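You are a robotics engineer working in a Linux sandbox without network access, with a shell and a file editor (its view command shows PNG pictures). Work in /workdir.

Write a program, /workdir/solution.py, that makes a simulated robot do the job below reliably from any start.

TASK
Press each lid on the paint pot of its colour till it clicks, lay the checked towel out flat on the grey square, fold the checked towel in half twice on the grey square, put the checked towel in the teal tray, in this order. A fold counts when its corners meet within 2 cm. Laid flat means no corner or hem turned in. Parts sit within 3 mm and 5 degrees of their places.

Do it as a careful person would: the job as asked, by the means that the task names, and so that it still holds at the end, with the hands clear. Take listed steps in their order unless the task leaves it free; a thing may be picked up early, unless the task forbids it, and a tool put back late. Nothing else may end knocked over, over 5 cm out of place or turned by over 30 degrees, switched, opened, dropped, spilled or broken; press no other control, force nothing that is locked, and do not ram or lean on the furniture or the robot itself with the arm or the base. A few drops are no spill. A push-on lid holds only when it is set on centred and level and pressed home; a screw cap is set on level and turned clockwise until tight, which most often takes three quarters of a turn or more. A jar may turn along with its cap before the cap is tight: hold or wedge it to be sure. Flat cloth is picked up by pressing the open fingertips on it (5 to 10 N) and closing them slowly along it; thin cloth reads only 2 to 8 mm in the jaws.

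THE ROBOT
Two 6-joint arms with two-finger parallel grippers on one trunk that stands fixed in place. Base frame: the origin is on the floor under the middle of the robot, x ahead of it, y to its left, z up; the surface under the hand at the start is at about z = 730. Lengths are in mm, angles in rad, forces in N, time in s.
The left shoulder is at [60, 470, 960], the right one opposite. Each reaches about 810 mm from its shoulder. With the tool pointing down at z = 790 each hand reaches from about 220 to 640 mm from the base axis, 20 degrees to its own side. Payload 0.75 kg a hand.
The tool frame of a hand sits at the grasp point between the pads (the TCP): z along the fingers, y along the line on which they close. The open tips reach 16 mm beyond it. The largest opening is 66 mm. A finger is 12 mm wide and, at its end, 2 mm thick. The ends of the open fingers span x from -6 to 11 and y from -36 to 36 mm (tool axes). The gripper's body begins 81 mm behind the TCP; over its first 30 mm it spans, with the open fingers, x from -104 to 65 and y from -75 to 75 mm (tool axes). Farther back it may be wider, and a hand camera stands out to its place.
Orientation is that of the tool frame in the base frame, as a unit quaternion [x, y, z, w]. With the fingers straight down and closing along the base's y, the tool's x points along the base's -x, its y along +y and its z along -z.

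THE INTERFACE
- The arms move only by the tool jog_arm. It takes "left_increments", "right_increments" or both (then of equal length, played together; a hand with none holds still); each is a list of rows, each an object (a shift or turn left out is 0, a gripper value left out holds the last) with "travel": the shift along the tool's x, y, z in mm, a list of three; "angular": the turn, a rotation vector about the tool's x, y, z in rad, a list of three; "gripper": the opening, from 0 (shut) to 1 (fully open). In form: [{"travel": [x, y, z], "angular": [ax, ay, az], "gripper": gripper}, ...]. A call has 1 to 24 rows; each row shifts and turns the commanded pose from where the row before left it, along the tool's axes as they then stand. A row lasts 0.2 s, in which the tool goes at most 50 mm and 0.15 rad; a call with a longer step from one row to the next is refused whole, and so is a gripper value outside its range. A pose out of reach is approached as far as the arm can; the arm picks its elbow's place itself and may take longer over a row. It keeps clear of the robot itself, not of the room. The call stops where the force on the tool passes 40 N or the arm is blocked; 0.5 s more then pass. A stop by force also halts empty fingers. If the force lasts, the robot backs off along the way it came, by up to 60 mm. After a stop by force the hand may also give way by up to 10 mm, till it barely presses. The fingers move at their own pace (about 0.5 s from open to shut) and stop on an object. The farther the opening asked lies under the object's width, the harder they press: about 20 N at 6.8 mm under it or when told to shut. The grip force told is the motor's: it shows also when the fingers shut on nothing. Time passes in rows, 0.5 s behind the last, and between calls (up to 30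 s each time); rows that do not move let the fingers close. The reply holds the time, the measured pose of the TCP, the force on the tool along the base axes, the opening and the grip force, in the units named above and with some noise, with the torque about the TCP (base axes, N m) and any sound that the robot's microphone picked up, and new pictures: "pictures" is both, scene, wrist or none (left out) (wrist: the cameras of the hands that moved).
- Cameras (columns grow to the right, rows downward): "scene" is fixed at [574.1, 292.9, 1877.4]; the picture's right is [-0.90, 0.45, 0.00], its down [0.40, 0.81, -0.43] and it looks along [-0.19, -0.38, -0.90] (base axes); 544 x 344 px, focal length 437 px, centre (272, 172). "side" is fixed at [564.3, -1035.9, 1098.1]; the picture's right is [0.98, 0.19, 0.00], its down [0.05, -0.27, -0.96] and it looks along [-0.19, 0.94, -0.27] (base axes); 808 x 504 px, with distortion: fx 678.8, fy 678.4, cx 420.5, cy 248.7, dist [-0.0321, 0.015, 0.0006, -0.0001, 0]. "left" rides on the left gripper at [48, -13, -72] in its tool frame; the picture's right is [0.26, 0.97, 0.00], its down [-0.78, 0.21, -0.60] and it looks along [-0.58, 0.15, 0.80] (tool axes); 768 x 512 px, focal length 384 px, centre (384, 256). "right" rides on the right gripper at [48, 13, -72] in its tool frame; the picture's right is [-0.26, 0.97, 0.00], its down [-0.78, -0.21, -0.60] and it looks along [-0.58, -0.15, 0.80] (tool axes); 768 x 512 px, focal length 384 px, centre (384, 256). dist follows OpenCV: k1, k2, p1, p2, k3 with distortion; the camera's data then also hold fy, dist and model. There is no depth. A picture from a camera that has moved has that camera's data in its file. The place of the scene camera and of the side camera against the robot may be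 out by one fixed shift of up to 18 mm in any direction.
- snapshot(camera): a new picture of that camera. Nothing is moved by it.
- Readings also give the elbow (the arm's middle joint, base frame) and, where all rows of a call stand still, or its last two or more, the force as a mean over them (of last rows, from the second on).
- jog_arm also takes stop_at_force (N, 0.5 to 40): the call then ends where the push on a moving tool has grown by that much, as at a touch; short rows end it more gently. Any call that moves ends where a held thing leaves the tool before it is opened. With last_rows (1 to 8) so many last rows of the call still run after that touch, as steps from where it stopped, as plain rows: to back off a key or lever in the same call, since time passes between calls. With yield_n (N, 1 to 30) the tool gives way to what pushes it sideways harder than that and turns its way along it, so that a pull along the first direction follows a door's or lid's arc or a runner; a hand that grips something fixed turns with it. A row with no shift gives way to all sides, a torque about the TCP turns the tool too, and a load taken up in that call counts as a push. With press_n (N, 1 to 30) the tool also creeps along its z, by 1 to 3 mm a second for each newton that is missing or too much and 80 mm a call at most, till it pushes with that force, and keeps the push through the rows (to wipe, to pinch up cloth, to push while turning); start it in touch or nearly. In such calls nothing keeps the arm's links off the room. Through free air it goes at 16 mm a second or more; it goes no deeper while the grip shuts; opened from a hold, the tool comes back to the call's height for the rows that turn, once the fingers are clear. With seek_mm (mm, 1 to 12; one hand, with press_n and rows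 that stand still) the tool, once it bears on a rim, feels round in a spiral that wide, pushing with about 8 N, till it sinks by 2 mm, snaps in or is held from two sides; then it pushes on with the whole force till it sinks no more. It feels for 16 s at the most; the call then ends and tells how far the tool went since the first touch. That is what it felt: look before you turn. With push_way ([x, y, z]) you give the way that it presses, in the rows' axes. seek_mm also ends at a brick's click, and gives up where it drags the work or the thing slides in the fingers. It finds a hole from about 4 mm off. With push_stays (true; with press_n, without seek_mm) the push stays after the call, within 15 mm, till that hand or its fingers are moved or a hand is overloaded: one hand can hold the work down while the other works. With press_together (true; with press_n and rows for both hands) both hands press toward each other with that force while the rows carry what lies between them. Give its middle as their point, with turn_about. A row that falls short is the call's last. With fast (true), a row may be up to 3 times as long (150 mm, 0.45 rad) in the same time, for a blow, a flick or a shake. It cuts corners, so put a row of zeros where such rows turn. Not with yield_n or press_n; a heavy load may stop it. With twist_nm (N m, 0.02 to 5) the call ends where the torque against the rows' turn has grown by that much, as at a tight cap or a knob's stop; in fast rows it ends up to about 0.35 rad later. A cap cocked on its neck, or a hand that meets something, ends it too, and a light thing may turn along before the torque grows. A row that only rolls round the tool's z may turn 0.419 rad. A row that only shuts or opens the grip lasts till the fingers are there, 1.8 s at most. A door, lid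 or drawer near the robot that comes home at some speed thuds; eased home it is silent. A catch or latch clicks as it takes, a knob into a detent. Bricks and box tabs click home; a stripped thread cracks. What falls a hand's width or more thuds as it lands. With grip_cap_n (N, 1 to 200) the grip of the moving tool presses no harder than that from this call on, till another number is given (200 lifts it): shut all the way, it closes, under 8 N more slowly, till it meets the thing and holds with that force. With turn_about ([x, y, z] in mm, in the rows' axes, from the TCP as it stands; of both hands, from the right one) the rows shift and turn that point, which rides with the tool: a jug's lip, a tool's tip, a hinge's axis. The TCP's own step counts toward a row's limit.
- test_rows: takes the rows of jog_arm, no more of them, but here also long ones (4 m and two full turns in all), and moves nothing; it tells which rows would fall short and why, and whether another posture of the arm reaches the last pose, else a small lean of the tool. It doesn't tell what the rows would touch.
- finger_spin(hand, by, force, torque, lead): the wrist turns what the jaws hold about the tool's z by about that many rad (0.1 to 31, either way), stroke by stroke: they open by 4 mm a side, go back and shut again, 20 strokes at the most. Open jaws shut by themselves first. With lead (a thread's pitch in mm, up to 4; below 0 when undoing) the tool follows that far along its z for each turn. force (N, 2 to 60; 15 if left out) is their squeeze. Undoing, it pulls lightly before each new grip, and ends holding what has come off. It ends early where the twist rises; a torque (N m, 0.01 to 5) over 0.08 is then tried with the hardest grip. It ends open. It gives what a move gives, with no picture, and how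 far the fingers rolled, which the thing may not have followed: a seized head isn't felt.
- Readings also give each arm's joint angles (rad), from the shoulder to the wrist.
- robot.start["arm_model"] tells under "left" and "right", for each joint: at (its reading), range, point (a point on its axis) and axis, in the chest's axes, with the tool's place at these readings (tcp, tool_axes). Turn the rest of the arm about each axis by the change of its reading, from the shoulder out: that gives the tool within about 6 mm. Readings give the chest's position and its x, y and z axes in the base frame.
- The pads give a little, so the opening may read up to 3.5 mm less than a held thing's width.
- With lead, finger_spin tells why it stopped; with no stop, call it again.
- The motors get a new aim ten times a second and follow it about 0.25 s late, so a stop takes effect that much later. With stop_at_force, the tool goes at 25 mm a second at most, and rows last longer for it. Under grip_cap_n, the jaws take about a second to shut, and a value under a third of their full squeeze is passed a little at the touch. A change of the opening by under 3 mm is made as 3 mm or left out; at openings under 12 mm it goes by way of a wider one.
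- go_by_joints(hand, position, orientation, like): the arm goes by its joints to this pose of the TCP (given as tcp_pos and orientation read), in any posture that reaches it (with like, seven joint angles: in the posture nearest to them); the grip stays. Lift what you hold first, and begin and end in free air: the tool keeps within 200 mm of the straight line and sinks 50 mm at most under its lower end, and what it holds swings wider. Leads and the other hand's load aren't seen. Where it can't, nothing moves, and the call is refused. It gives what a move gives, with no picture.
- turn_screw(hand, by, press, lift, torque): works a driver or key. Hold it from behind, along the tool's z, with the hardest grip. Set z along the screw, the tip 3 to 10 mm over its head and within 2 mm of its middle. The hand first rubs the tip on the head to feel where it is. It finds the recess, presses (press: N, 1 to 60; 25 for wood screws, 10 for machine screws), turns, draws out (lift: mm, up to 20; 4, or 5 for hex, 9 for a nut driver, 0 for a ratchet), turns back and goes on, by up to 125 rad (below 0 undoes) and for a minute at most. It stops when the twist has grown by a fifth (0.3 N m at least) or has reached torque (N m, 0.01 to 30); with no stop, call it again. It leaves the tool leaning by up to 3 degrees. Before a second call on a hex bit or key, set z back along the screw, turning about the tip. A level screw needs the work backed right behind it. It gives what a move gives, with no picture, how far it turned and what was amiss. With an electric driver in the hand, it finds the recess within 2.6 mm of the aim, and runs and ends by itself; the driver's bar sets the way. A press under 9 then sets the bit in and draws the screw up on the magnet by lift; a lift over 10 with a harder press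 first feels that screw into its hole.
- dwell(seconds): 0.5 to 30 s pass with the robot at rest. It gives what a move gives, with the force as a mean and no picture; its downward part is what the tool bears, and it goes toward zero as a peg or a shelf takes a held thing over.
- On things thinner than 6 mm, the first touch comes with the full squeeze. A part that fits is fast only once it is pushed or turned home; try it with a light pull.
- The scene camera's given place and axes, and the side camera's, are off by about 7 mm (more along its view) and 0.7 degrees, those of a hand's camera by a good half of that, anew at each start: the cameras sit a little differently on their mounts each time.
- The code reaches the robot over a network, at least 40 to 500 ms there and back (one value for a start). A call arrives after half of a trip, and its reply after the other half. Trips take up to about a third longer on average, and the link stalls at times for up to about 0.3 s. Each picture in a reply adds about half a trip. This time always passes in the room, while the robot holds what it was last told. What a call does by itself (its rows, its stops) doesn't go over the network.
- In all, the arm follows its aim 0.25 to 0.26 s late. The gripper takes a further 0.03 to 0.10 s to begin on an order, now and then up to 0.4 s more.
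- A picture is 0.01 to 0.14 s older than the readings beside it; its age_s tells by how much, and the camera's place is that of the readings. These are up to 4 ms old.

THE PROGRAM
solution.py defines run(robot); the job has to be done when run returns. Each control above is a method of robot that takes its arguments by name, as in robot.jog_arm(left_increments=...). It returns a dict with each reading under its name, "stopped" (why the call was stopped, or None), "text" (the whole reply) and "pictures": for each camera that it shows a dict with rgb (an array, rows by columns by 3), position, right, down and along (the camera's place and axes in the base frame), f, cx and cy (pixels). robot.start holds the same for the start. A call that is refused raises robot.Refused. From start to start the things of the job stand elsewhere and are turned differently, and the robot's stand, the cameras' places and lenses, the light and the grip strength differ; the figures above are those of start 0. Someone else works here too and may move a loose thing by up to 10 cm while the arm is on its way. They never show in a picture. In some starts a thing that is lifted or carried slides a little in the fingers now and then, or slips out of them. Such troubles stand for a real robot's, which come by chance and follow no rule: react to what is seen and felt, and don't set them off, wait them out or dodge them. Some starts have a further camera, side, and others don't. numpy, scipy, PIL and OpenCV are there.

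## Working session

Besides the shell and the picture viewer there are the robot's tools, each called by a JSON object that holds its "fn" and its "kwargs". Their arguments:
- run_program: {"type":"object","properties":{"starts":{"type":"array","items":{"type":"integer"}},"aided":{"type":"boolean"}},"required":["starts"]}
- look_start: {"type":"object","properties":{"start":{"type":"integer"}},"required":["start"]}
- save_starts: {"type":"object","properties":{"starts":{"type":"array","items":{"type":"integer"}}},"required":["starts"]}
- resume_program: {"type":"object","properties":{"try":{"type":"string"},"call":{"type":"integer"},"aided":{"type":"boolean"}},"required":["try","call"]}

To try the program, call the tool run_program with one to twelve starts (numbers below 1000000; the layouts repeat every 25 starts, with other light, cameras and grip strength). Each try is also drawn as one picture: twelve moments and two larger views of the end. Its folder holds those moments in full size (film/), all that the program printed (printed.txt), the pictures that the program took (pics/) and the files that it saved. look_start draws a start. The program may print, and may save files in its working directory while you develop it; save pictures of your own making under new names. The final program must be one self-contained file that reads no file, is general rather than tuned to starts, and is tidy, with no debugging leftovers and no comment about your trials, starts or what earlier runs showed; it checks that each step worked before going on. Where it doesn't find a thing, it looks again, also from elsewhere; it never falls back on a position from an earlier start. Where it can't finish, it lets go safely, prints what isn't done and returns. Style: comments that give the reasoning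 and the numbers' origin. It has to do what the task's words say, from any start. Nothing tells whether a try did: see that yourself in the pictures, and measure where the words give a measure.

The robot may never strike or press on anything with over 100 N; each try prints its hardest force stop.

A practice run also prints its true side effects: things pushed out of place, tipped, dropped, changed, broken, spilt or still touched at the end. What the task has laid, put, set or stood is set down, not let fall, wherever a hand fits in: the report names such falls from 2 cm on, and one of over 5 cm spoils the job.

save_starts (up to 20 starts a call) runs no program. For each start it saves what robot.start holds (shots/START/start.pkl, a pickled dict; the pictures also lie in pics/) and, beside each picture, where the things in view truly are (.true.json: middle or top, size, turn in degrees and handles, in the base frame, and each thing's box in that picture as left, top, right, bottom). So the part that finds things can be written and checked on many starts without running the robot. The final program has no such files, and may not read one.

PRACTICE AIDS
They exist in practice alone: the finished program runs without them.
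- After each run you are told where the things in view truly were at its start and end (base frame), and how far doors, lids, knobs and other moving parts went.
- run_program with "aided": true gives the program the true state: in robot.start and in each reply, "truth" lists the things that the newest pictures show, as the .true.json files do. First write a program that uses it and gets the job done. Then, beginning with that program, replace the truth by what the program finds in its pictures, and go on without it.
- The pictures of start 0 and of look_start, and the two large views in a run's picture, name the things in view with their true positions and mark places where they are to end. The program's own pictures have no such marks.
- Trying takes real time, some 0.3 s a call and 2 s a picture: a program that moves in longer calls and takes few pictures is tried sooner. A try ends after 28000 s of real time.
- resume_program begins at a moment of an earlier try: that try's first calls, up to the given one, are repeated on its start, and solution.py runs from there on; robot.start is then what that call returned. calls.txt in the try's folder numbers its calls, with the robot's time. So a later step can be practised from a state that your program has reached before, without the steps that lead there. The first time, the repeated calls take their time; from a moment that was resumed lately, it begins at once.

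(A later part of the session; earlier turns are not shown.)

```bash
cd /workdir && wc -l src/*.py && cat src/g_towel.py
```

```text
   159 src/a_head.py
   351 src/b_arm.py
   167 src/c_square.py
   100 src/d_lidsee.py
   210 src/e_lids.py
   154 src/f_clothsee.py
   129 src/f_clothsee2.py
    33 src/f_tray.py
   285 src/g_towel.py
   473 src/h_job.py
    26 src/i_main.py
  2087 total
# ---------------------------------------------------------------- handling cloth

SIGHT = unit(vec(-0.26, 0, 1.04))  # the middle of the part of the picture that the fingers leave free
JAWS = 50.0  # the opening that a pinch begins with; from under 40 the stiff cloth raises no pleat
# How far from its shoulder a hand can work on the counter, and how far it can carry things 130 mm or more above it.
REACH, HIGH_REACH = 665.0, 738.0
SQUEEZE = 16.0  # with a set force the jaws close on against the friction of the counter; without, they stall


class Hands:
    """Looking at cloth, pinching it, carrying it and letting it go."""

    def __init__(self, rig):
        self.rig, self.left, self.right = rig, rig.left, rig.right
        self.tray = None
        self.twist = {}  # for each hand that holds cloth: its yaw less the bearing that the cloth has from it
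        self.taken = {}  # the tip that each hand took last

    def spot(self, x, y, height=0.0):
        return at(self.rig.corner + (x, y), TABLE + height)

    def in_reach(self, x, y, way, reach=REACH):
        """x and y from the square's corner, moved along way until the right hand reaches them."""
        place = vec(x, y)
        while self.right.distance(self.spot(*place)) > reach and norm(place - (x, y)) < 300:
            place += 5 * vec(*way)
        return place

    def park(self, arm):
        tip = self.spot(70, 520, 270) if arm is self.left else self.spot(70, -330, 250)
        if norm(arm.tip - tip) > 30:
            self.rig.travel(arm, *arm.reaching(tip), width=OPEN)

    def view_of(self, arm, point, distance, yaw):
        """A picture with point in the free part, from as straight above as the arm reaches."""
        poses = []
        for lean in range(0, 51, 5):
            axes = tool(yaw, lean, arm.bearing(point))
            tip = at(point, TABLE) - axes @ (LENS + distance * SIGHT)
            poses.append((min(self.rig.room(arm, tip, axes), 20), -lean, tip, axes))
            if poses[-1][0] == 20:
                break
        self.rig.travel(arm, *max(poses, key=lambda pose: pose[:2])[2:], height=TABLE + 90, width=OPEN)
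        return self.rig.look(arm)

    def outline(self, arm, point, yaw=0.0, distance=470, most=4):
        """Look at point, and on from there until all of the towel is seen."""
        views = []
        while point is not None and len(views) < most:
            views.append(self.view_of(arm, point, distance, yaw))
            outline = Outline(views, self.rig.corner, self.tray)
            point = outline.beyond([other.tip for other in self.twist])
        debug(outline, views)
        return outline

    # ---- taking hold

    def hover(self, arm, middle, axes, opening, above=0.0):
        tip = at(middle, TABLE + 45 + above)
        if norm(arm.tip - tip) > 25 or abs(arm.width - opening) > 3 or norm(rotvec(axes.T @ arm.pose()[1])) > 0.1:
            self.rig.travel(arm, tip, axes, height=TABLE + 90, width=opening)

    def touch(self, arm, middle, axes, opening, force, above=0.0):
        """Bring the fingertips down on cloth and press; from 4 mm above a single layer the press finds it."""
        self.hover(arm, middle, axes, opening, above)
        for height, step in ((15, 12), (4, 8)):
            if self.rig.move({arm: (at(middle, TABLE + height + above), axes)}, step=step, stop_at_force=16)["stopped"]:
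                break
        self.rig.press(arm, [{}] * 4, force)

    @staticmethod
    def stroke(arm, shift, widths):
        """Rows that shift the hand along the counter in even steps, one for each opening (None keeps the last)."""
        travel = (arm.pose()[1].T @ at(shift / len(widths), 0)).tolist()
        return [{"travel": travel} if width is None else {"travel": travel, "gripper": width / OPEN} for width in widths]

    def pinch(self, arm, middle, axes):
        """Press both fingertips on the cloth and shut them."""
        self.touch(arm, middle, axes, JAWS, 8)
        self.rig.press(arm, [{"gripper": 0.0}, {}, {}], 8, grip_cap_n=SQUEEZE)

    def astride(self, arm, point, way, roll):
        """Axes with the jaws along way, and the finger that lies behind set lower by roll."""
        options = [(abs(lean) + abs(wrap(yaw - arm.bearing(point))) / 10,
                    turn(at(-across(way), 0) * np.radians(roll)) @ tool(yaw, lean))
                   for yaw in bearing(way) + vec(-90, 90) for lean in range(-48, 49, 4)]
        return self.rig.best_axes(arm, at(point, TABLE), options)

    def pinch_edge(self, arm, edge, inward, depth, layers):
        """Pinch all layers at an edge: one finger pins them depth inside it, the other shoves them up from the counter.

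        A plain pinch takes the top layer alone. If this one misses a layer, the edge is laid flat again.
        """
        opening = depth + 10
        axes = self.astride(arm, edge + depth * inward, inward, 3 + layers)  # the roll makes up for the layers' height
        self.touch(arm, edge + (depth - opening / 2) * inward, axes, opening, 9, 2)
        # As the jaws shut the hand follows, so that the inner finger stands still.
        rows = self.stroke(arm, (opening / 2 - 2) * inward, [*np.linspace(opening, 14, 8)[1:], 0, 0])
        self.rig.press(arm, [{}] * 3 + rows, 9, grip_cap_n=SQUEEZE)
        self.rig.press(arm, [{"gripper": 0.0}, {}, {}], 9)
        if self.caught(arm, axes, bearing(inward)) and arm.width > 1.7 * layers:  # each layer reads about 2.1 mm
            return True
        self.let_go(arm, opening=30)
        self.unhook(arm, edge + (depth + 6) * inward, -inward, OPEN)
        return False

    def caught(self, arm, axes, way):
        """Lift a pinch off the counter, and note how it holds the cloth if it does."""
        self.rig.move({arm: (arm.tip + 16 * UP, axes)}, step=10, width=0)
        say('PINCH', arm.name, arm.tip[:2] - self.rig.corner, 'twist', int(wrap(tilt_and_yaw(axes)[1] - way)), arm.width, arm.squeeze)
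        if self.holds(arm):
            self.twist[arm] = wrap(tilt_and_yaw(axes)[1] - way)
        return arm in self.twist

    @staticmethod
    def holds(*arms):
        """A pleat reads from 1.5 mm for one layer to 14 for four."""
        return all(0.8 < arm.width < 20 for arm in arms)

    def hold_for(self, arm, outline, wish, way):
        """The hand's pose for a pinch near wish, its pleat along way if that can be. Both fingers have to find cloth."""
        inside = morph(outline.mask, cv2.MORPH_ERODE, 4)
        shifts = np.mgrid[-24:25:2, -24:25:2].reshape(2, -1).T
        other = (self.right if arm is self.left else self.left).hulls()[2]
        options, middles = [], {}
        for twist in (1 if arm is self.left else -1) * np.arange(-45, 121, 15):  # the wrist can keep these on the way
            yaw = way + twist
            feet = np.array([jaw * (JAWS / 2) * across(heading(yaw)) + end * heading(yaw)
                             for jaw in (-1, 1) for end in (-3, 3)])
            costs = np.linalg.norm(shifts, axis=1) + 50 * ~outline.value(inside, (wish + shifts)[:, None] + feet).all(1)
            for lean in range(-49, 50, 7):
                axes = tool(yaw, lean)
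                apart = np.linalg.norm((at(wish, TABLE) + HULL @ axes.T)[:, None] - other, axis=2).min()
                middles[id(axes)] = wish + shifts[costs.argmin()]
                options.append((costs.min() + 25 * abs(np.sin(np.radians(twist))) + abs(twist) / 20 + abs(lean) / 3
                                + 2 * max(0, 70 - apart), axes))
        axes = self.rig.best_axes(arm, at(wish, TABLE), options)
        return middles[id(axes)], axes

    def take(self, arm, tip, hem=None):
        """Look at a tip from nearby, for it may have been moved, and pinch it; deeper at each try.

        With the direction of a hem, the pleat runs along that and has to be of one layer.
        """
        for deeper in (0, 7, 14):
            towards = arm.bearing(tip.point)
            yaw = towards + np.clip(wrap(bearing(tip.inward) - towards), -120, 120)
            outline = self.outline(arm, tip.point + 20 * tip.inward, yaw, 260, 1)
            near = [other for other in outline.handles() if norm(other.point - tip.point) < 50]
            if not near:
                return False
            tip = min(near, key=lambda other: norm(other.point - tip.point) + 3 * other.error)
            if hem is None:  # any nearer to the tip, and that stays bent
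                way, wish = bearing(tip.inward), tip.point + (43 + deeper) * tip.inward
            else:
                side = across(hem) * np.sign(across(hem) @ tip.inward)
                way, wish = bearing(hem), tip.point + (30 + deeper) * hem + (36 + deeper / 2) * side
            middle, axes = self.hold_for(arm, outline, wish, way)
            say('TIP', tip.point - self.rig.corner, type(tip).__name__, int(way), 'hem' if hem is not None else '', 'shift', middle - wish)
            self.pinch(arm, middle, axes)
            if self.caught(arm, axes, way):
                if hem is None or arm.width < 3.8 or deeper:
                    self.taken[arm] = tip
                    return True
                self.let_go(arm)
        return False

    # ---- sliding

    def slide(self, arm, point, shift, opening, above=0.0):
        """Press the open fingertips on the cloth and draw it along; pressed layers slide as one. Gives how far it went."""
        options = [(abs(lean) + abs(aside) / 3, tool(bearing(shift) + half + aside, lean))
                   for lean in range(-45, 46, 3) for half in (0, 180) for aside in (-30, 0, 30)]
        self.touch(arm, point, self.rig.best_axes(arm, at(point + shift, TABLE), options), opening, 6, above)
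        start, shift = arm.tip, shift + 6 * unit(shift)  # the soft arm stays that much behind
        self.rig.press(arm, self.stroke(arm, shift, [None] * int(2 + norm(shift) / 12)) + [{}], 6)
        shift = (arm.tip - start)[:2]
        self.withdraw(arm)
        return shift

    def drag(self, outline, shift):
        """Draw the towel along from just inside its leading edge: it slides like a plate."""
        way = unit(shift)
        ray = outline.points.mean(0) + np.outer(np.arange(0, 300, 3), way)
        feet = ray[:, None] + np.outer((-1, 1), OPEN / 2 * across(way))
        good = outline.value(morph(outline.mask, cv2.MORPH_ERODE, 20), feet).all(1)
        good &= self.tray.outside(np.hstack([feet, feet + shift])).min(1) > 25
        good &= (ray + shift)[:, 0] > BENCH_X + 50
        self.park(self.right)
        self.slide(self.left, ray[np.flatnonzero(good).max(initial=0)], shift, OPEN, 2)

    # ---- carrying

    def held(self, arm, tip, way):
        """A pose at tip in which the held cloth has the bearing way; level if near the counter."""
        yaw, towards = way + self.twist[arm], arm.bearing(tip)
        if tip[2] < TABLE + 12 and abs(wrap(yaw - towards)) < ROLL:
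            return self.rig.level(arm, tip, yaw)
        pose = arm.reaching(tip, yaw)
        if self.rig.room(arm, *pose) > 12:
            return pose
        yaw = tilt_and_yaw(pose[1])[1]
        return tip, self.rig.best_axes(arm, tip, [(abs(lean) + abs(aside) / 7, tool(yaw, lean, towards + aside))
                                                  for lean in range(-20, 66, 5) for aside in range(-40, 41, 20)])

    def carry(self, ways, stations, gap=0.0, step=25, tilt=0.0):
        """Carry the cloth through stations (x, y, height), with the fingertips swung towards the robot by tilt.

        ways gives the cloth's bearing from each hand; a second hand keeps gap from the first, that way.
        """
        offset, swing = gap * heading(next(iter(ways.values()))), turn(vec(0, np.radians(tilt), 0))
        for *place, height in stations:
            poses = {arm: self.held(arm, self.spot(*(place + k * offset), height), way)
                     for k, (arm, way) in enumerate(ways.items())}
            if tilt:
                poses = {arm: (tip, arm.eased(tip - TIP * swing @ axes[:, 2], swing @ axes, EASY_STRETCH)[1])
                         for arm, (tip, axes) in poses.items()}
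            if not self.shift(poses, step):
                return False
        return True

    def shift(self, poses, step):
        """Move the hands that hold cloth; tells whether they got there and still hold it."""
        for _ in range(4):  # a pleat that settles in the jaws stops the call just as one that leaves them
            stopped = self.rig.move(poses, step=step)["stopped"]
            if not stopped or "left the tool" not in stopped or not self.holds(*poses):
                break
        return not stopped and self.holds(*poses)

    def lift(self, height):
        return self.shift({arm: (at(arm.tip, TABLE + height), arm.pose()[1]) for arm in self.twist}, 25)

    def gap(self):
        return norm(self.left.tip - self.right.tip)

    def stretch(self, most):
        """Draw the hands apart until the cloth between them is taut, and give the gap at which it just is."""
        arms, pulls = (self.left, self.right), []
        while self.gap() < most and self.holds(*arms) and len(pulls) < 30:
            way = unit(self.left.tip - self.right.tip)
            self.rig.move({arm: (arm.tip + side * 6 * way, arm.pose()[1]) for arm, side in zip(arms, (1, -1))}, step=6)
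            pulls.append((self.right.force - self.left.force) @ way)
            if pulls[-1] > min(min(pulls) + 5, 22):  # the least pull read is the joints' friction
                break
        say('TAUT', round(self.gap()), np.array(pulls))
        return self.gap() - 5

    # ---- letting go

    def smooth_down(self, shifts, farther=0.0):
        """Open the fingers while they press and shift outward, which draws each pleat flat; then draw on farther."""
        for arm, shift in shifts.items():
            self.rig.press(arm, [{}] * 4, 7)
            rows = self.stroke(arm, shift, [*np.linspace(0, JAWS, 5)[1:], None])
            if farther:
                rows += self.stroke(arm, farther * unit(shift), [None] * 4)
            self.rig.press(arm, rows + [{}], 7, push_stays=True, grip_cap_n=200)
        self.withdraw(*shifts)

    def unhook(self, arm, point, outward, opening, above=0.0):
        """An edge stays bent back after a pinch: one finger pins the cloth at point, the other sweeps the edge flat."""
        self.touch(arm, point, self.astride(arm, point, outward, 6), 0, 8, 5 + above)
        self.rig.press(arm, self.stroke(arm, opening / 2 * outward, np.linspace(0, opening, 5)[1:]) + [{}, {}], 8,
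                       grip_cap_n=200)
        self.withdraw(arm)

    def let_go(self, *arms, opening=JAWS):
        """Set down what these hands hold, or all hands, and open them."""
        arms = arms or list(self.twist)
        ways = {arm: tilt_and_yaw(arm.pose()[1])[1] - self.twist[arm]
                for arm in arms if arm in self.twist and self.holds(arm) and arm.tip[2] > TABLE + 50}
        if ways:
            # Cloth that hangs in front of the counter would slide to the floor: it is first lifted back over it.
            onward = vec(max(0, self.rig.corner[0] + 120 - min(arm.tip[0] for arm in ways)), 0)
            self.rig.move({arm: [self.held(arm, at(arm.tip[:2] + onward, TABLE + height), way)
                                 for height in ((430, 35) if onward[0] > 60 else (35,))]
                           for arm, way in ways.items()}, step=25, stop_at_force=20)
        if arms:
            self.rig.grip(arms, opening)
            self.withdraw(*arms)

    def withdraw(self, *arms):
        self.rig.move({arm: (arm.tip + 70 * UP, arm.pose()[1]) for arm in arms}, step=20)
        for arm in arms:
            self.twist.pop(arm, None)
```

```bash
cd /workdir && cat src/h_job.py | head -420
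```

```text
# ---------------------------------------------------------------- spreading, folding and putting away

ROUNDS = 30
RUN = 290  # how far the hands must go to lay the towel's width without slack
EDGE = -22.0  # x, from the square's corner, of the counter's front edge
LANE = 95.0  # x, from the square's corner, of the line that the towel is drawn out along
# Where a hand looks for the towel: x and y from the square's corner, and yaw; the right hand looks right of y = -100.
SEARCHES = [(90, -60, -60), (150, 250, 0), (250, -200, 0), (100, -380, 0), (330, 350, 0)]
# The towel's outline after no, one and two folds, and in the tray: its sides, by how much these may be
# shorter and longer, and how far it may stray from its corners and from straight sides. A neat towel
# measures within 7 mm on all of these; a corner or hem that is turned in or sticks out makes 15 or more.
Shape = namedtuple("Shape", "size shorter longer dent wave")
FLAT, HALF = Shape(TOWEL, 13, 10, 16, 15), Shape(TOWEL / (2, 1), 12, 14, 16, 15)
QUARTER, STORED = Shape(TOWEL / 2, 9, 13, 16, 12), Shape(TOWEL / 2, 16, 18, 20, 16)


class Towel(Hands):
    """The towel's part of the job.

    Cloth is always laid by letting it hang and then dragging it while the hands sink. As its lowest
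    edge touches down they sink by only 2 in 5, since a steeper descent tucks that edge under.
    """

    def __init__(self, rig):
        super().__init__(rig)
        self.moved = False  # off the lids
        self.last_grip, self.lays, self.pulls = None, 0, 0  # of the spreading so far
        self.misses = 0  # pinches that missed a layer of the folded towel
        self.steps_done = 0  # of laying flat, folding, folding again and putting away

    def run(self):
        """Look, and do the step that the towel's shape calls for; after one that went wrong, spread it afresh."""
        self.find_tray()
        outline, tried = self.find(), 0
        for _ in range(ROUNDS):
            where = 150, 230
            folded = self.has_shape(outline, STORED) if tried == 3 else tried == 2 and self.lies_as(outline, QUARTER)
            if folded and self.tray.outside(outline.edge).max() < 0:
                self.steps_done = 4
                return
            if folded:
                self.steps_done = tried = 3
                where = self.tray.middle - self.rig.corner if self.put_away(outline) else (100, 80)
            elif tried >= 1 and self.lies_as(outline, HALF):
                self.steps_done = tried = 2
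                self.fold_across(outline)
                where = 130, 130
            elif self.lies_as(outline, FLAT):
                self.steps_done = tried = 1
                self.lays, self.pulls, self.misses = 0, 0, 0
                self.fold_lengthwise(outline)
            else:
                self.steps_done = tried = 0
                self.spread(outline)
            self.let_go()
            truth_towel(self.rig, 'step%d' % tried)
            outline = self.find(where)
        raise Unfinished("the towel does not come out neatly")

    def find(self, where=None):
        """The towel's whole outline with the hands clear of it, looking first where it is expected."""
        for x, y, yaw in ([] if where is None else [(*where, 0)]) + SEARCHES:
            stored = self.tray.outside(self.spot(x, y)) < -50
            arm, other = (self.right, self.left) if y < -100 or stored else (self.left, self.right)
            self.park(other)
            outline = self.outline(arm, self.spot(x, y), yaw)
            if outline.found:
                return outline
        raise Unfinished("the towel is not to be seen")

    def find_tray(self):
        self.park(self.right)
        if self.rig.scene_corner is not None:
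            self.tray = find_tray(self.rig.overview(), self.rig.corner) or self.tray
        for x, y in ((330, -170), (250, -50), (330, -300)):
            if self.tray is None:
                self.tray = find_tray(self.view_of(self.right, self.spot(x, y), 450, 0), self.rig.corner)
        if self.tray is None:
            raise Unfinished("the tray is not to be seen")
        say('TRAY', self.tray[0] - self.rig.corner, bearing(self.tray[1]))

    def has_shape(self, outline, shape):
        corners, dent, wave = outline.quadrangle()
        off = np.linalg.norm(np.roll(corners, -1, 0) - corners, axis=1) - np.tile(sorted(shape.size)[::-1], 2)
        place = outline.edge - self.rig.corner
        if abs(off).max() < 60: say('SHAPE', shape.size, 'off', off, 'dent %.1f wave %.1f area %.2f' % (dent, wave, outline.area / shape.size.prod()), place.min(0), place.max(0))
        return -shape.shorter < off.min() and off.max() < shape.longer and dent < shape.dent and wave < shape.wave

    def lies_as(self, outline, shape):
        """Whether the towel has this shape and lies on the square."""
        place = outline.edge - self.rig.corner
        return self.has_shape(outline, shape) and place.min() > -2 and np.all(place < SQUARE + 2)

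    def margin(self):
        """y for the towel's right hem: on the square, and clear of the tray, which may jut onto it."""
        return next((y for y in range(22, 150, 4)
                     if self.tray.outside(self.rig.corner + np.linspace((0, y), (320, y), 30)).min() > 15), 150)

    @staticmethod
    def reaches(arm, tip):
        return arm.distance(tip.point + 45 * tip.inward) < REACH + 12

    def bring_near(self, outline, point):
        """Drag the towel by the least that brings point within the right hand's reach, but not onto the tray or off the counter."""
        shifts = np.mgrid[-120:41:5, -180:1:5].reshape(2, -1).T
        edges = outline.edge[::10] + shifts[:, None]
        faults = (3 * (self.right.distance(point + shifts) - REACH + 10), 10 - self.tray.outside(edges).min(1),
                  self.rig.corner[0] + EDGE + 12 - edges[..., 0].min(1))
        self.drag(outline, shifts[(np.linalg.norm(shifts, axis=1) + 3 * np.maximum(faults, 0).sum(0)).argmin()].astype(float))

    def plan_lay(self, away, gap, full):
        """For a lay away from the robot or towards it: the right hand's start and end, and the left's bearing from it.

        Where the tray or the right arm's reach leave no room for the whole run, a slanting lay may have it.
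        """
        corner, best = self.rig.corner, (np.inf,)
        ends = corner + np.mgrid[0:401:8, -100:201:8].reshape(2, -1).T
        for line, run in product(range(65, 116, 5), range(full, 179, -20)):
            side = heading(line)
            way = across(side) * (-1 if away else 1)
            lefts, starts = ends + gap * side, ends - run * way
            towel = ends[:, None] + [a * side + b * way for a in (-30, gap + 30) for b in (36, -239)]
            right_hem = ends[:, None] - 30 * side - np.outer(np.arange(-36, run - 20, 20), way)
            faults = (self.right.distance(ends) - REACH, self.left.distance(lefts) - REACH,
                      self.right.distance(starts) - HIGH_REACH,
                      265 - np.minimum(ends, lefts)[:, 0],  # any nearer, and the hands would meet the robot's bench
                      np.maximum(ends, lefts)[:, 0] - (corner[0] + SILL - 92),  # the finger rail is 75 to each side
                      max(200, corner[0] - 35) - np.minimum(starts, starts + gap * side)[:, 0],  # the cloth hangs clear of it
                      # The hand leans near the tray, so that the roots of its fingers have to clear the rim too.
                      42 - self.tray.outside(ends), 35 - self.tray.outside(ends - (20, 30)),
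                      8 - self.tray.outside(right_hem).min(1))
            off_square = np.maximum(corner + 10 - towel, 0).max(1).sum(1)
            costs = (10 * np.maximum(faults, 0).sum(0) + full - run + 1.5 * abs(line - 90) + 0.3 * off_square
                     + 0.1 * self.right.distance(towel[:, :2]).max(1))
            k = costs.argmin()
            if costs[k] < best[0]:
                best = costs[k], starts[k] - corner, ends[k] - corner, line
        return best[1:]

    # ---- spreading

    def take_to_square(self):
        """Take the towel off a lid, if that has not been done yet; tells whether it was taken now."""
        if self.moved:
            return False
        self.find_tray()
        for _ in range(4):
            if not self.moved:
                self.draw_out(self.find())
                self.let_go()
        self.park(self.left)
        return True

    def spread(self, outline):
        """One move towards a flat towel: pull it straight if it is nearly so, lay it by a hem if one shows, else bare one."""
        hems = [(right, left) for right, left in outline.checks.whole_hems() if unit(left.point - right.point)[1] > 0.3]
        say('HEMS', round(outline.area / TOWEL.prod(), 2), len(hems), 'pulls', self.pulls, 'lays', self.lays)
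        diagonals = outline.checks.diagonals()
        if self.has_shape(outline, FLAT):
            say('DRAG')
            self.drag(outline, self.rig.corner + (15, self.margin()) - outline.edge.min(0))
        elif diagonals and 0.8 < norm(diagonals[0][1].point - diagonals[0][0].point) / norm(TOWEL) < 0.985 and self.pulls < 4:
            self.pulls += 1
            self.pull_straight(*diagonals)
        elif hems and self.lays < 4:
            right, left = max(hems, key=lambda hem: self.is_near(*hem))
            way = unit(left.point - right.point)
            if not self.reaches(self.right, right):
                say('NEAR')
                self.lays += 0.5
                self.bring_near(outline, right.point + 45 * right.inward)
                return
            self.last_grip, self.pulls, self.lays = None, 0, self.lays + 1
            self.park(self.right)
            if self.take(self.left, left, -way) and self.take(self.right, right, way):
                self.lay_by_hem(self.is_near(right, left))
        else:
            self.pulls, self.lays = 0, 0
            if self.draw_out(outline) and self.show_ears() and self.take_ear():
                self.lay_by_hem(True)

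    @staticmethod
    def is_near(right, left):
        """Whether a hem is on the robot's side of the cloth."""
        return (right.inward + left.inward) @ across(left.point - right.point) < 0

    def draw_out(self, outline):
        """The left hand hangs the towel from a tip and lays it along the lane; it then still holds that tip.

        The corner that is farthest from the grip hangs lowest, and so trails and comes to lie free.
        Tells whether the tip is likely to be a corner itself: one that the stripes prove, or one that trailed.
        """
        def merit(tip):
            far = 0.0 if last_grip is None else norm(tip.point - last_grip) / 300
            return (far - tip.error / 10 - self.left.lean_for(at(tip.point, TABLE)) / 60
                    - (self.tray.outside(tip.point) < 30))

        last_grip, self.last_grip = self.last_grip, None
        tips = sorted(outline.handles(), key=merit)
        near = [tip for tip in tips if self.reaches(self.left, tip)]
        if not near:
            self.park(self.left)
            tips = [tip for tip in tips if self.reaches(self.right, tip)]
            if tips and self.take(self.right, tips[-1]) and self.lift(150):
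                self.carry({self.right: -90}, [(LANE, -100, 250), (*self.in_reach(LANE, 100, (0, -1)), 30)])
            return False
        self.park(self.right)
        if not (self.take(self.left, near[-1]) and self.lift(160)):
            return False
        first = -175 - self.rig.corner[1]  # as far to the right as the arm reaches up there
        last = min(505, self.in_reach(LANE, 300, (0, -1))[1] + 305)
        way = {self.left: -90}
        # Hung from a corner the towel is up to 430 long, from elsewhere down to 300.
        if not (self.carry(way, [(LANE, first + 100, 455), (LANE, first, 435)], step=35)
                and self.carry(way, [(LANE, first + 375, 285), (LANE, last - 15, 110), (LANE, last, 25)])):
            return False
        self.last_grip, self.moved = self.left.tip[:2], True
        truth_towel(self.rig, 'drawn')
        return last_grip is not None or isinstance(near[-1], Corner)

    def show_ears(self):
        """The right hand takes the trailing corner too, and the towel is laid folded along the line between the two.

        If that is a diagonal, the other two corners then stick out towards the robot, one flap on the other.
        The hand holds on whose corner shares a long hem with the upper one.
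        """
        held = self.left.tip[:2]
        for back in (385, 290):
            outline = self.outline(self.right, self.spot(LANE, held[1] - self.rig.corner[1] - back), 80, 440, 1)
            tips = [tip for tip in outline.handles() if norm(tip.point - held) > 270]
            if tips:
                break
        else:
            return False
        tip = max(tips, key=lambda tip: norm(tip.point - held) - 4 * tip.error)
        if not (self.reaches(self.right, tip) and self.take(self.right, tip)):
            return False
        if self.right.width > 4 and not isinstance(self.taken[self.right], Corner):
            return False
        if not self.carry({self.right: 90, self.left: -90}, [(LANE, 75, 265)], self.gap() - 15):
            return False
        gap = self.stretch(440) - 10
        if gap < 380:  # no diagonal: that leaves about 415
            self.carry({self.right: 90, self.left: -90}, [(LANE, 75, 30)], gap)
            self.last_grip = self.left.tip[:2]
            return False
        self.last_grip = None
        start, end, line = self.plan_lay(True, gap, RUN)
        # The flaps hang side by side, and the one nearer the robot ends on top. Which that is depends on the face that was up.
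        surest = min(self.taken.values(), key=lambda tip: tip.error)
        mirrored = isinstance(surest, Corner) and across(surest.along) @ surest.side > 0
        say('EARS', 'mirror' if mirrored else 'plain' if isinstance(surest, Corner) else 'unknown', start, end, line)
        if not self.carry({self.right: line, self.left: line + 180},  # the flaps hang up to 230 low
                          [(*start, 245), (*(0.65 * start + 0.35 * end), 180), (*end, 9)], gap, 20):
            return False
        self.smooth_down({self.right: -15 * heading(line)} if mirrored else {self.left: 15 * heading(line)})
        return True

    def take_ear(self):
        """The free hand takes the ear that shares a long hem with the corner in the other.

        If the other ear's flap lies across that hem it would be left hanging over it: so it is folded back first.
        """
        holder, arm = (self.right, self.left) if self.right in self.twist else (self.left, self.right)
        held, line = holder.tip[:2], unit((arm.tip - holder.tip)[:2])
        out = across(line) * np.sign(line[1])
        for first in (True, False):
            outline = self.outline(arm, held + 215 * line + 135 * out, 0, 490, 1)
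            truth_towel(self.rig, 'ears')
            checks = outline.checks
            ears = [tip for tip in outline.handles() if (tip.point - held) @ out > 50 and norm(tip.point - held) < 390]
            # From the grip, the far end of the long hem lies 360 mm off and that of the short one 245; less with creases.
            longs = [tip for tip in ears if (norm(tip.point - held) > 250 and unit(held - tip.point) @ tip.along > 0.8
                                             if isinstance(tip, Corner) else norm(tip.point - held) > 300)]
            shorts = [tip for tip in ears if isinstance(tip, Corner) and unit(held - tip.point) @ tip.side > 0.8]
            long = min(longs, key=lambda tip: tip.error, default=None)
            say('EAR', first, [(int(norm(t.point - held)), type(t).__name__, isinstance(t, Corner) and bool(checks.on_top(t))) for t in longs], [(int(norm(t.point - held)), bool(checks.on_top(t))) for t in shorts])
            free = isinstance(long, Corner) and checks.on_top(long)
            if first and shorts and not free and (long is None or checks.on_top(shorts[0])):
                if not (self.reaches(arm, shorts[0]) and self.take(arm, shorts[0])):
                    return False
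                here, there = arm.tip[:2] - self.rig.corner, held + 205 * line - 50 * out - self.rig.corner
                self.carry({arm: bearing(shorts[0].inward)},
                           [(*(0.8 * here + 0.2 * there), 70), (*(0.4 * here + 0.6 * there), 90), (*there, 35)])
                self.let_go(arm)
            elif long is not None and self.reaches(arm, long):
                way = unit(held - long.point)
                self.twist[holder] += wrap(bearing(line) - bearing(-way))
                return self.take(arm, long, long.along if isinstance(long, Corner) else way)
            else:
                break
        return False

    def lay_by_hem(self, near):
        """Hang the towel from both ends of a long hem and lay it out, with the same face up as the hem has now.

        The pleats run along the hem; slanting ones would leave ridges across the towel. Beyond them a strip
        hangs down, which the drag would tuck under: so the hands stay above it until the end.
        """
        if not (self.lift(120) and self.carry({self.right: 90, self.left: -90}, [(140, 75, 300)], min(self.gap() - 10, 290))):
            return
        gap = self.stretch(350)
        truth_towel(self.rig, 'hem')
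        if near and self.rig.corner[0] + EDGE > BENCH_X + 20:
            self.lay_over_edge(gap)
        else:
            self.lay_on_counter(near, gap)

    def lay_over_edge(self, gap):
        """Lay the towel towards the robot and drop the strip past the counter's edge: drawn back over that, it comes out flat."""
        corner, ways = self.rig.corner, {self.right: 90, self.left: -90}
        end = max(EDGE - 10, BENCH_X + 18 - corner[0])
        y = min(self.margin() + 30, 385 - gap - corner[1])  # farther left, the hand would meet its own arm's base
        start = self.in_reach(end + RUN + 30, y, (-1, 0), HIGH_REACH)[0]
        say('LAY', True, start, end, y, 'back', 'E', 'farther', 0)
        # The other hem hangs 220 low under the hands, and a little lower between them. The tilt keeps the hands off the bench.
        if (self.carry(ways, [(start, y, 245), (start - 75, y, 205)], gap, 20)
                and self.carry(ways, [(end, y, 36)], gap, 20, tilt=25)):
            self.let_go(opening=24)
            truth_towel(self.rig, 'laid')
            self.park(self.right)
            outline = self.outline(self.left, self.spot(130, y + gap / 2), most=1)
            if outline.found:
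                right, far = outline.edge[:, 1].min() - corner[1], outline.edge[:, 0].max() - corner[0]
                self.drag(outline, vec(np.clip(TOWEL[0] + 22 - far, 60, 130), np.clip(self.margin() - right, -70, 70)))

    def lay_on_counter(self, near, gap):
        """Lay the towel out; the hands come down backwards, so that the strip slides out, and smooth their pleats."""
        start, end, line = self.plan_lay(not near, gap, RUN + 30)
        ways, way = {self.right: line, self.left: line + 180}, unit(end - start)
        farther = max(0, round(norm(end - start)) - RUN)
        end = end - (JAWS / 2 + farther) * way
        say('LAY', near, start, end, line, 'back', 15, 'farther', farther)
        if (self.carry(ways, [(*start, 245), (*(start + 75 * way), 205), (*(end + 15 * way), 34)], gap, 20)
                and self.carry(ways, [(*end, 7)], gap, 10)):
            truth_towel(self.rig, 'laid')
            self.smooth_down({self.left: JAWS / 2 * way + 2 * heading(line),
                              self.right: JAWS / 2 * way - 2 * heading(line)}, farther)

    def pull_straight(self, shorter, longer):
        """The right hand pins the shorter diagonal and the left draws its other end out, till no slack is left in it."""
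        (pin, end), (other, _) = shorter, longer
        way, slack = unit(end.point - pin.point), norm(TOWEL) - norm(end.point - pin.point)
        # Both press close to their corners, so as to be outside any fold.
        point = self.rig.corner + self.in_reach(*(pin.point + 32 * pin.inward - self.rig.corner),
                                                unit(other.point - pin.point))
        say('PULL', point - self.rig.corner, end.point - self.rig.corner, 'slack', slack, 'other', norm(TOWEL) - norm(other.point - _.point))
        options = [(abs(lean) + abs(yaw) / 10, tool(self.right.bearing(point) + yaw, lean))
                   for lean in range(-48, 49, 4) for yaw in range(-150, 151, 30)]
        self.touch(self.right, point, self.rig.best_axes(self.right, at(point, TABLE), options), 14, 9, 2)
        self.rig.press(self.right, [{}], 9, push_stays=True)
        self.slide(self.left, end.point + 32 * end.inward, (max(slack, 0) + 6) * way, 14, 2)
        self.withdraw(self.right)

    # ---- folding

    @staticmethod
    def ends(outline):
        """The right and the left short side of the towel's outline, each as its near and its far corner."""
        corners = outline.quadrangle()[0]
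        sides = sorted((corners[[1, 2]], corners[[3, 0]]), key=lambda side: side[:, 1].sum())
        return [side[side[:, 0].argsort()] for side in sides]

    def along(self, arm, point, way):
        """Axes for a pleat along way, as nearly as the arm's reach allows."""
        return self.rig.best_axes(arm, at(point, TABLE), [(abs(lean) + 2 * abs(twist), tool(bearing(way) + twist, lean))
                                                          for lean in range(-48, 49, 3) for twist in range(-24, 25, 8)])

    def raise_middle(self, arm, point, way, side, phase):
        """Raise a pleat along way on the towel's middle line near point, aiming by the stripes; gives the hand's axes."""
        axes = self.along(arm, point, way)
        self.hover(arm, point, axes, JAWS)
        off = Outline([self.rig.look(arm)], self.rig.corner, self.tray).checks.off_middle(point, side, phase)
        self.pinch(arm, point - off * side, axes)
        say('MIDDLE', arm.name, 'first %.1f tip %.1f' % (off, (arm.tip[:2] - point) @ side + off))
        truth_towel(self.rig, 'pinched')
        return axes

    def fold_lengthwise(self, outline):
        """Lift the towel by its long middle line, so that both halves hang alike, and lay it down doubled."""
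        right, left = (side.mean(0) for side in self.ends(outline))
        if self.right.distance(right + 35 * unit(left - right)) > REACH + 12:
            self.bring_near(outline, right + 35 * unit(left - right))
            outline = self.find((130, 210))
            right, left = (side.mean(0) for side in self.ends(outline))
        way, ways = unit(left - right), {self.right: 90, self.left: -90}
        phase = outline.checks.phase((right + left) / 2, across(way))
        say('HALFWAY', phase)
        self.park(self.right)
        right, left, side = right + 35 * way, left - 35 * way, across(way)
        # A leaning hand gathers up to 30 mm more from one side than from the other, an upright one under 10.
        helped = self.right.distance(right) > 580
        if helped:
            self.raise_middle(self.left, right, -way, side, phase)
            right = self.left.tip[:2]
            self.rig.grip([self.left], 20)
            self.withdraw(self.left)
            truth_towel(self.rig, 'standing')
        if not self.caught(self.left, self.raise_middle(self.left, left, -way, side, phase), bearing(-way)):
            return
        if helped:
            axes = self.along(self.right, right, way)
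            self.touch(self.right, right, axes, 34, 5)
            debug_view(self, self.right)
            self.rig.move({self.right: (self.right.tip + 4 * UP, axes)})
            self.rig.grip([self.right], 0, grip_cap_n=SQUEEZE)
            truth_towel(self.rig, 'grabbed')
        else:
            axes = self.raise_middle(self.right, right, way, side, phase)
        if not (self.caught(self.right, axes, bearing(way)) and self.lift(140)):
            return
        truth_towel(self.rig, 'hanging')
        y, gap = self.margin() + 35, self.gap()
        start = self.in_reach(310, y, (-1, 0), HIGH_REACH)[0]
        end = max(55, 268 - self.rig.corner[0])  # any nearer, and the hands would meet the robot's bench
        # Less the pleat in the jaws, each half hangs 115 low.
        if self.carry(ways, [(start, y, 132), (start + 0.52 * (end - start), y, 80), (end, y, 9)], gap, 15):
            self.rig.grip(self.twist, 14)  # the pleat would stay standing: push it over
            self.rig.move({arm: [(arm.tip + (-22, 0, rise), arm.pose()[1]) for rise in (2, 16)] for arm in ways}, step=12)
            self.rig.grip(ways, 44)
```

```bash
cd /workdir && sed -n 420,480p src/h_job.py; cat src/i_main.py; cat dev/tw2.py dev/both.py dev/e45.py; cat dev/devlog.py
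```

```text
            self.rig.grip(ways, 44)
            self.withdraw(*ways)

    def fold_across(self, outline):
        """Take the left end of the doubled towel over to its right end; held off its middle, it would roll up."""
        right, left = (side.mean(0) for side in self.ends(outline))
        way = unit(right - left)
        self.park(self.right)
        depth = 44 + 5 * (self.misses % 3)
        if not self.pinch_edge(self.left, left - (3, 0), way, depth, 2):  # the soft arm creeps outward as it presses
            self.misses += 1
            return
        start = self.left.tip[:2] - self.rig.corner
        end = start + (norm(right - left) - 2 * (depth + 1)) * way  # as far inside the one end as the pinch was inside the other
        arc = [(*(start + share * (end - start)), height) for share, height in ((0.15, 80), (0.5, 140), (0.8, 90), (1, 22))]
        if self.carry({self.left: bearing(way)}, arc, step=18):
            self.let_go(opening=30)
            truth_towel(self.rig, 'hooked')
            self.unhook(self.left, self.rig.corner + end - 32 * way, way, OPEN)

    # ---- putting away

    def put_away(self, outline):
        """Draw the folded towel into the tray by the corner where its own four meet, so that these cannot part.

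        Tells whether it has been carried there.
        """
        right, left = self.ends(outline)
        way = unit(left.mean(0) - right.mean(0))
        edge = right[1] + 28 * unit(right[0] - right[1])
        place = edge + 48 * way - self.rig.corner
        shift = self.in_reach(*place, (-0.3, -0.95), 560) - place  # for this pinch the right hand must be upright
        if shift.any():
            edge = edge + self.slide(self.left, np.mean([right, left], (0, 1)), shift, OPEN, 4)
        self.park(self.left)
        self.find_tray()
        if not self.pinch_edge(self.right, edge, way, 48 + 4 * (self.misses % 3), 4):
            self.misses += 1
            return False
        truth_towel(self.rig, 'pinched3')
        middle, along = self.tray.middle - self.rig.corner, self.tray.way
        # In the end the pinch lies 40 mm beyond the towel's middle and 50 to its right; the towel trails
        # aslant behind it. At 130 mm up, the side that droops from the pinch clears the rim.
        start, end = self.right.tip[:2] - self.rig.corner, middle - 40 * across(along) - 48 * along
        back = 0.5 * across(along) + 0.87 * along
        if (self.carry({self.right: bearing(way)}, [(*start, 60), (*(0.85 * start + 0.15 * end), 125)], step=18)
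                and self.carry({self.right: bearing(along)},
                               [(*(end + 150 * back), 130), (*(end + 50 * back), 70), (*end, 22)], step=15)):
            self.let_go(opening=44)
            truth_towel(self.rig, 'released')
            self.unhook(self.right, self.rig.corner + end + 12 * along, -along, 56, TRAY_FLOOR)
        self.find_tray()
        return True


# ---------------------------------------------------------------- the job

TOWEL_STEPS = ["lay the towel flat", "fold it in half", "fold it again", "put it in the tray"]


def run(robot):
    rig = Rig(robot)
    towel, lids = Towel(rig), None
    try:
        calibrate(rig)
        save_state(rig)
        lids = Lids(rig, towel)
        lids.run()
        say('LIDS DONE')
        towel.run()
        print("Done: the lids are on, and the towel lies folded in the tray.")
    except (Unfinished, robot.Refused) as reason:
        say('UNFINISHED', reason)
        steps = ["press on the %s lid" % colour for colour in PAINTS if lids is None or colour not in lids.closed]
        print("Stopped, since %s. Not done: %s." % (reason, "; ".join(steps + TOWEL_STEPS[towel.steps_done:])))
    if lids is not None:
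        towel.let_go()
        lids.let_go()
        for arm in (rig.left, rig.right):
            towel.park(arm)
CAP=720
HALF,QUARTER,STORED=Shape(TOWEL/(2,1),20,25,28,25),Shape(TOWEL/2,20,25,28,25),Shape(TOWEL/2,60,60,60,60)
_tr=trace
def trace(rig,rows,reply,options):
    _tr(rig,rows,reply,options); rig.t=reply['time_s']
_sp=Towel.spread
def sp(self,o):
    if self.rig.t>CAP: raise Unfinished('time cap')
    _sp(self,o)
Towel.spread=sp
def run(robot):
    rig=Rig(robot); towel=Towel(rig)
    try:
        calibrate(rig); save_state(rig); towel.run(); print('DONE', rig.t); say('ALLDONE',rig.t)
    except (Unfinished, robot.Refused) as reason:
        say('UNFINISHED', reason); print(reason)
    truth_towel(rig,'step3')
_lr=Lids.run
def lr(self):
    try: _lr(self)
    except Unfinished as e: say('LIDS FAILED',e); print('LIDS FAILED',e)
Lids.run=lr
def run(robot):
    rig=resumed(robot); tw=Towel(rig)
    rig.truth={t['name']:t for t in robot.snapshot(camera='scene')['truth']}
    tw.moved=True
    global ROUNDS; ROUNDS=6
    def spread(o): raise Unfinished('stop')
    tw.spread=spread; fd=tw.find; tw.find=lambda where=(150,230): fd(where)
    try: tw.run(); print('done')
    except Unfinished as e: print(e)
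    truth_towel(rig,'step3')
HALF,QUARTER,STORED=Shape(TOWEL/(2,1),20,25,28,25),Shape(TOWEL/2,20,25,28,25),Shape(TOWEL/2,60,60,60,60)
import pickle, time, sys
np.set_printoptions(precision=1,suppress=True,linewidth=220)
_f=open('log.txt','w'); LOG=[]; _N=[0]; _T=[time.time()]
def say(*a): print(*a,file=_f,flush=True)
def trace(rig,rows,reply,options):
    _N[0]+=1; fr=sys._getframe(2); names=[]
    while fr and len(names)<3:
        if fr.f_code.co_name not in('jog','move','<module>'): names.append(fr.f_code.co_name)
        if fr.f_code.co_name=='run': break
        fr=fr.f_back
    for arm in rows:
        tip,R=arm.pose()
        say('#%d'%_N[0],'/'.join(names[::-1]),arm.name[0],'t=%.0f/%.0f'%(reply['time_s'],time.time()-_T[0]),tip,'roll %.1f lean %.0f'%(np.degrees(np.arcsin(R[2,1])),np.degrees(np.arccos(min(1,-R[2,2])))),'F',arm.force.round().astype(int),'w',arm.width,arm.squeeze,('STOP '+reply['stopped'].split(':',1)[-1][:44] if reply['stopped'] else ''),*[l[:170] for l in reply['text'].split('\n') if ('sound' in l or 'short' in l or 'click' in l or 'heard' in l)])
    if reply.get('truth'): rig.truth={t['name']:t for t in reply['truth']} if not hasattr(rig,'truth') else {**rig.truth,**{t['name']:t for t in reply['truth']}}
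_view=Arm.view; _V=[0]
def view(self,picture,other):
    v=_view(self,picture,other); _V[0]+=1
    with open('v%03d_%s.pkl'%(_N[0],self.name),'wb') as f:
        pickle.dump(dict(jpg=None,position=v.position,axes=v.axes,tip=v.tip,hand_axes=v.hand_axes,width=self.width,reading=v.reading,read_position=picture['position'],free=np.packbits(v.free),corner=_RIG[0].corner,truth=getattr(_RIG[0],'truth',None),png=cv2.imencode('.png',v.rgb[...,::-1])[1]),f)
    return v
Arm.view=view
_RIG=[None]; _init=Rig.__init__; _ov=Rig.overview
def init(self,robot):
    _init(self,robot); _RIG[0]=self
    if robot.start.get('truth'): self.truth={t['name']:t for t in robot.start['truth']}
Rig.__init__=init
def truth_towel(rig,note=''):
    if not hasattr(rig,'truth'): return
    r=rig.robot.snapshot(camera='scene'); _N[0]+=1
    rig.truth={**getattr(rig,'truth',{}),**{t['name']:t for t in r['truth']}}; t=rig.truth['checked towel']
    C=np.array(t['own_corners'])+at(rig.corner+SQUARE/2-rig.truth['grey square']['top'][:2],0); say('#%d'%_N[0],'TOWEL',note,(C-at(rig.corner,730)).astype(int).tolist(),t['lies_open'],t['top_z'],'edges',np.linalg.norm(C-np.roll(C,-1,0),axis=1))
    if note[:4]=='step' and note!='step0': say('PAIRS',note,[int(norm(C[a]-C[b])) for a,b in((0,1),(3,2),(0,3),(1,2),(0,2),(1,3))])
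    return C
def save_state(rig):
    say('STATE',_N[0],repr(dict(corner=rig.corner.round(2).tolist(),scene=rig.scene_corner.tolist(),left=rig.left.error.round(5).tolist(),right=rig.right.error.round(5).tolist())))
def load_state(rig,s):
    rig.corner=np.array(s['corner']);rig.scene_corner=np.array(s.get('scene',s['corner']));rig.left.error=np.array(s['left']);rig.right.error=np.array(s['right'])
def show_outline(o,views,crop=True,name=''):
    img=np.zeros(o.mask.shape+(3,),np.float32); best=np.zeros(o.mask.shape)
    for v in views:
        seen=v.sample(v.free,o.cells)>0.99; q=seen/np.linalg.norm(o.cells-v.position,axis=2)
        m=q>best; img[m]=v.sample(v.rgb,o.cells)[m]; best=np.maximum(best,q)
    img=cv2.resize(img[...,::-1].astype(np.uint8),None,fx=2,fy=2)
    px=lambda p:tuple(((np.asarray(p)[:2]-o.low)/CELL*2+0.5)[::-1].astype(int).tolist())
    for p in o.edge[::3]: cv2.circle(img,px(p),0,(0,255,0),-1)
    for t in o.tips(): cv2.line(img,px(t.point),px(t.point+30*t.inward),(255,100,0),2)
    if o.found:
        for c in o.checks.corners:
            cv2.polylines(img,[np.array([px(p) for p in [c.point,*c.hem]])],False,(0,200,0),3); cv2.circle(img,px(c.point),7,(255,0,0),-1); cv2.putText(img,'%.0f'%c.error,px(c.point+35*c.inward),0,0.9,(255,0,0),2)
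        for a,b in o.checks.whole_hems(): cv2.line(img,px(a.point+20*a.inward),px(b.point+20*b.inward),(255,0,255),2)
    if crop and o.found:
        a=px(o.points.min(0)-30);b=px(o.points.max(0)+30); img=img[max(0,a[1]):b[1],max(0,a[0]):b[0]]
    img=img.copy(); cv2.putText(img,name,(3,18),0,0.7,(0,255,255),2)
    return img
def debug(o,views):
    cv2.imwrite('o%03d.png'%_N[0],show_outline(o,views))
    say('OUTLINE',_N[0],int(o.area),[((t[0]-_RIG[0].corner).astype(int).tolist(),int(t.error)) for t in (o.handles() if o.found else [])])

def debug_view(tw,arm): tw.rig.look(arm)
```

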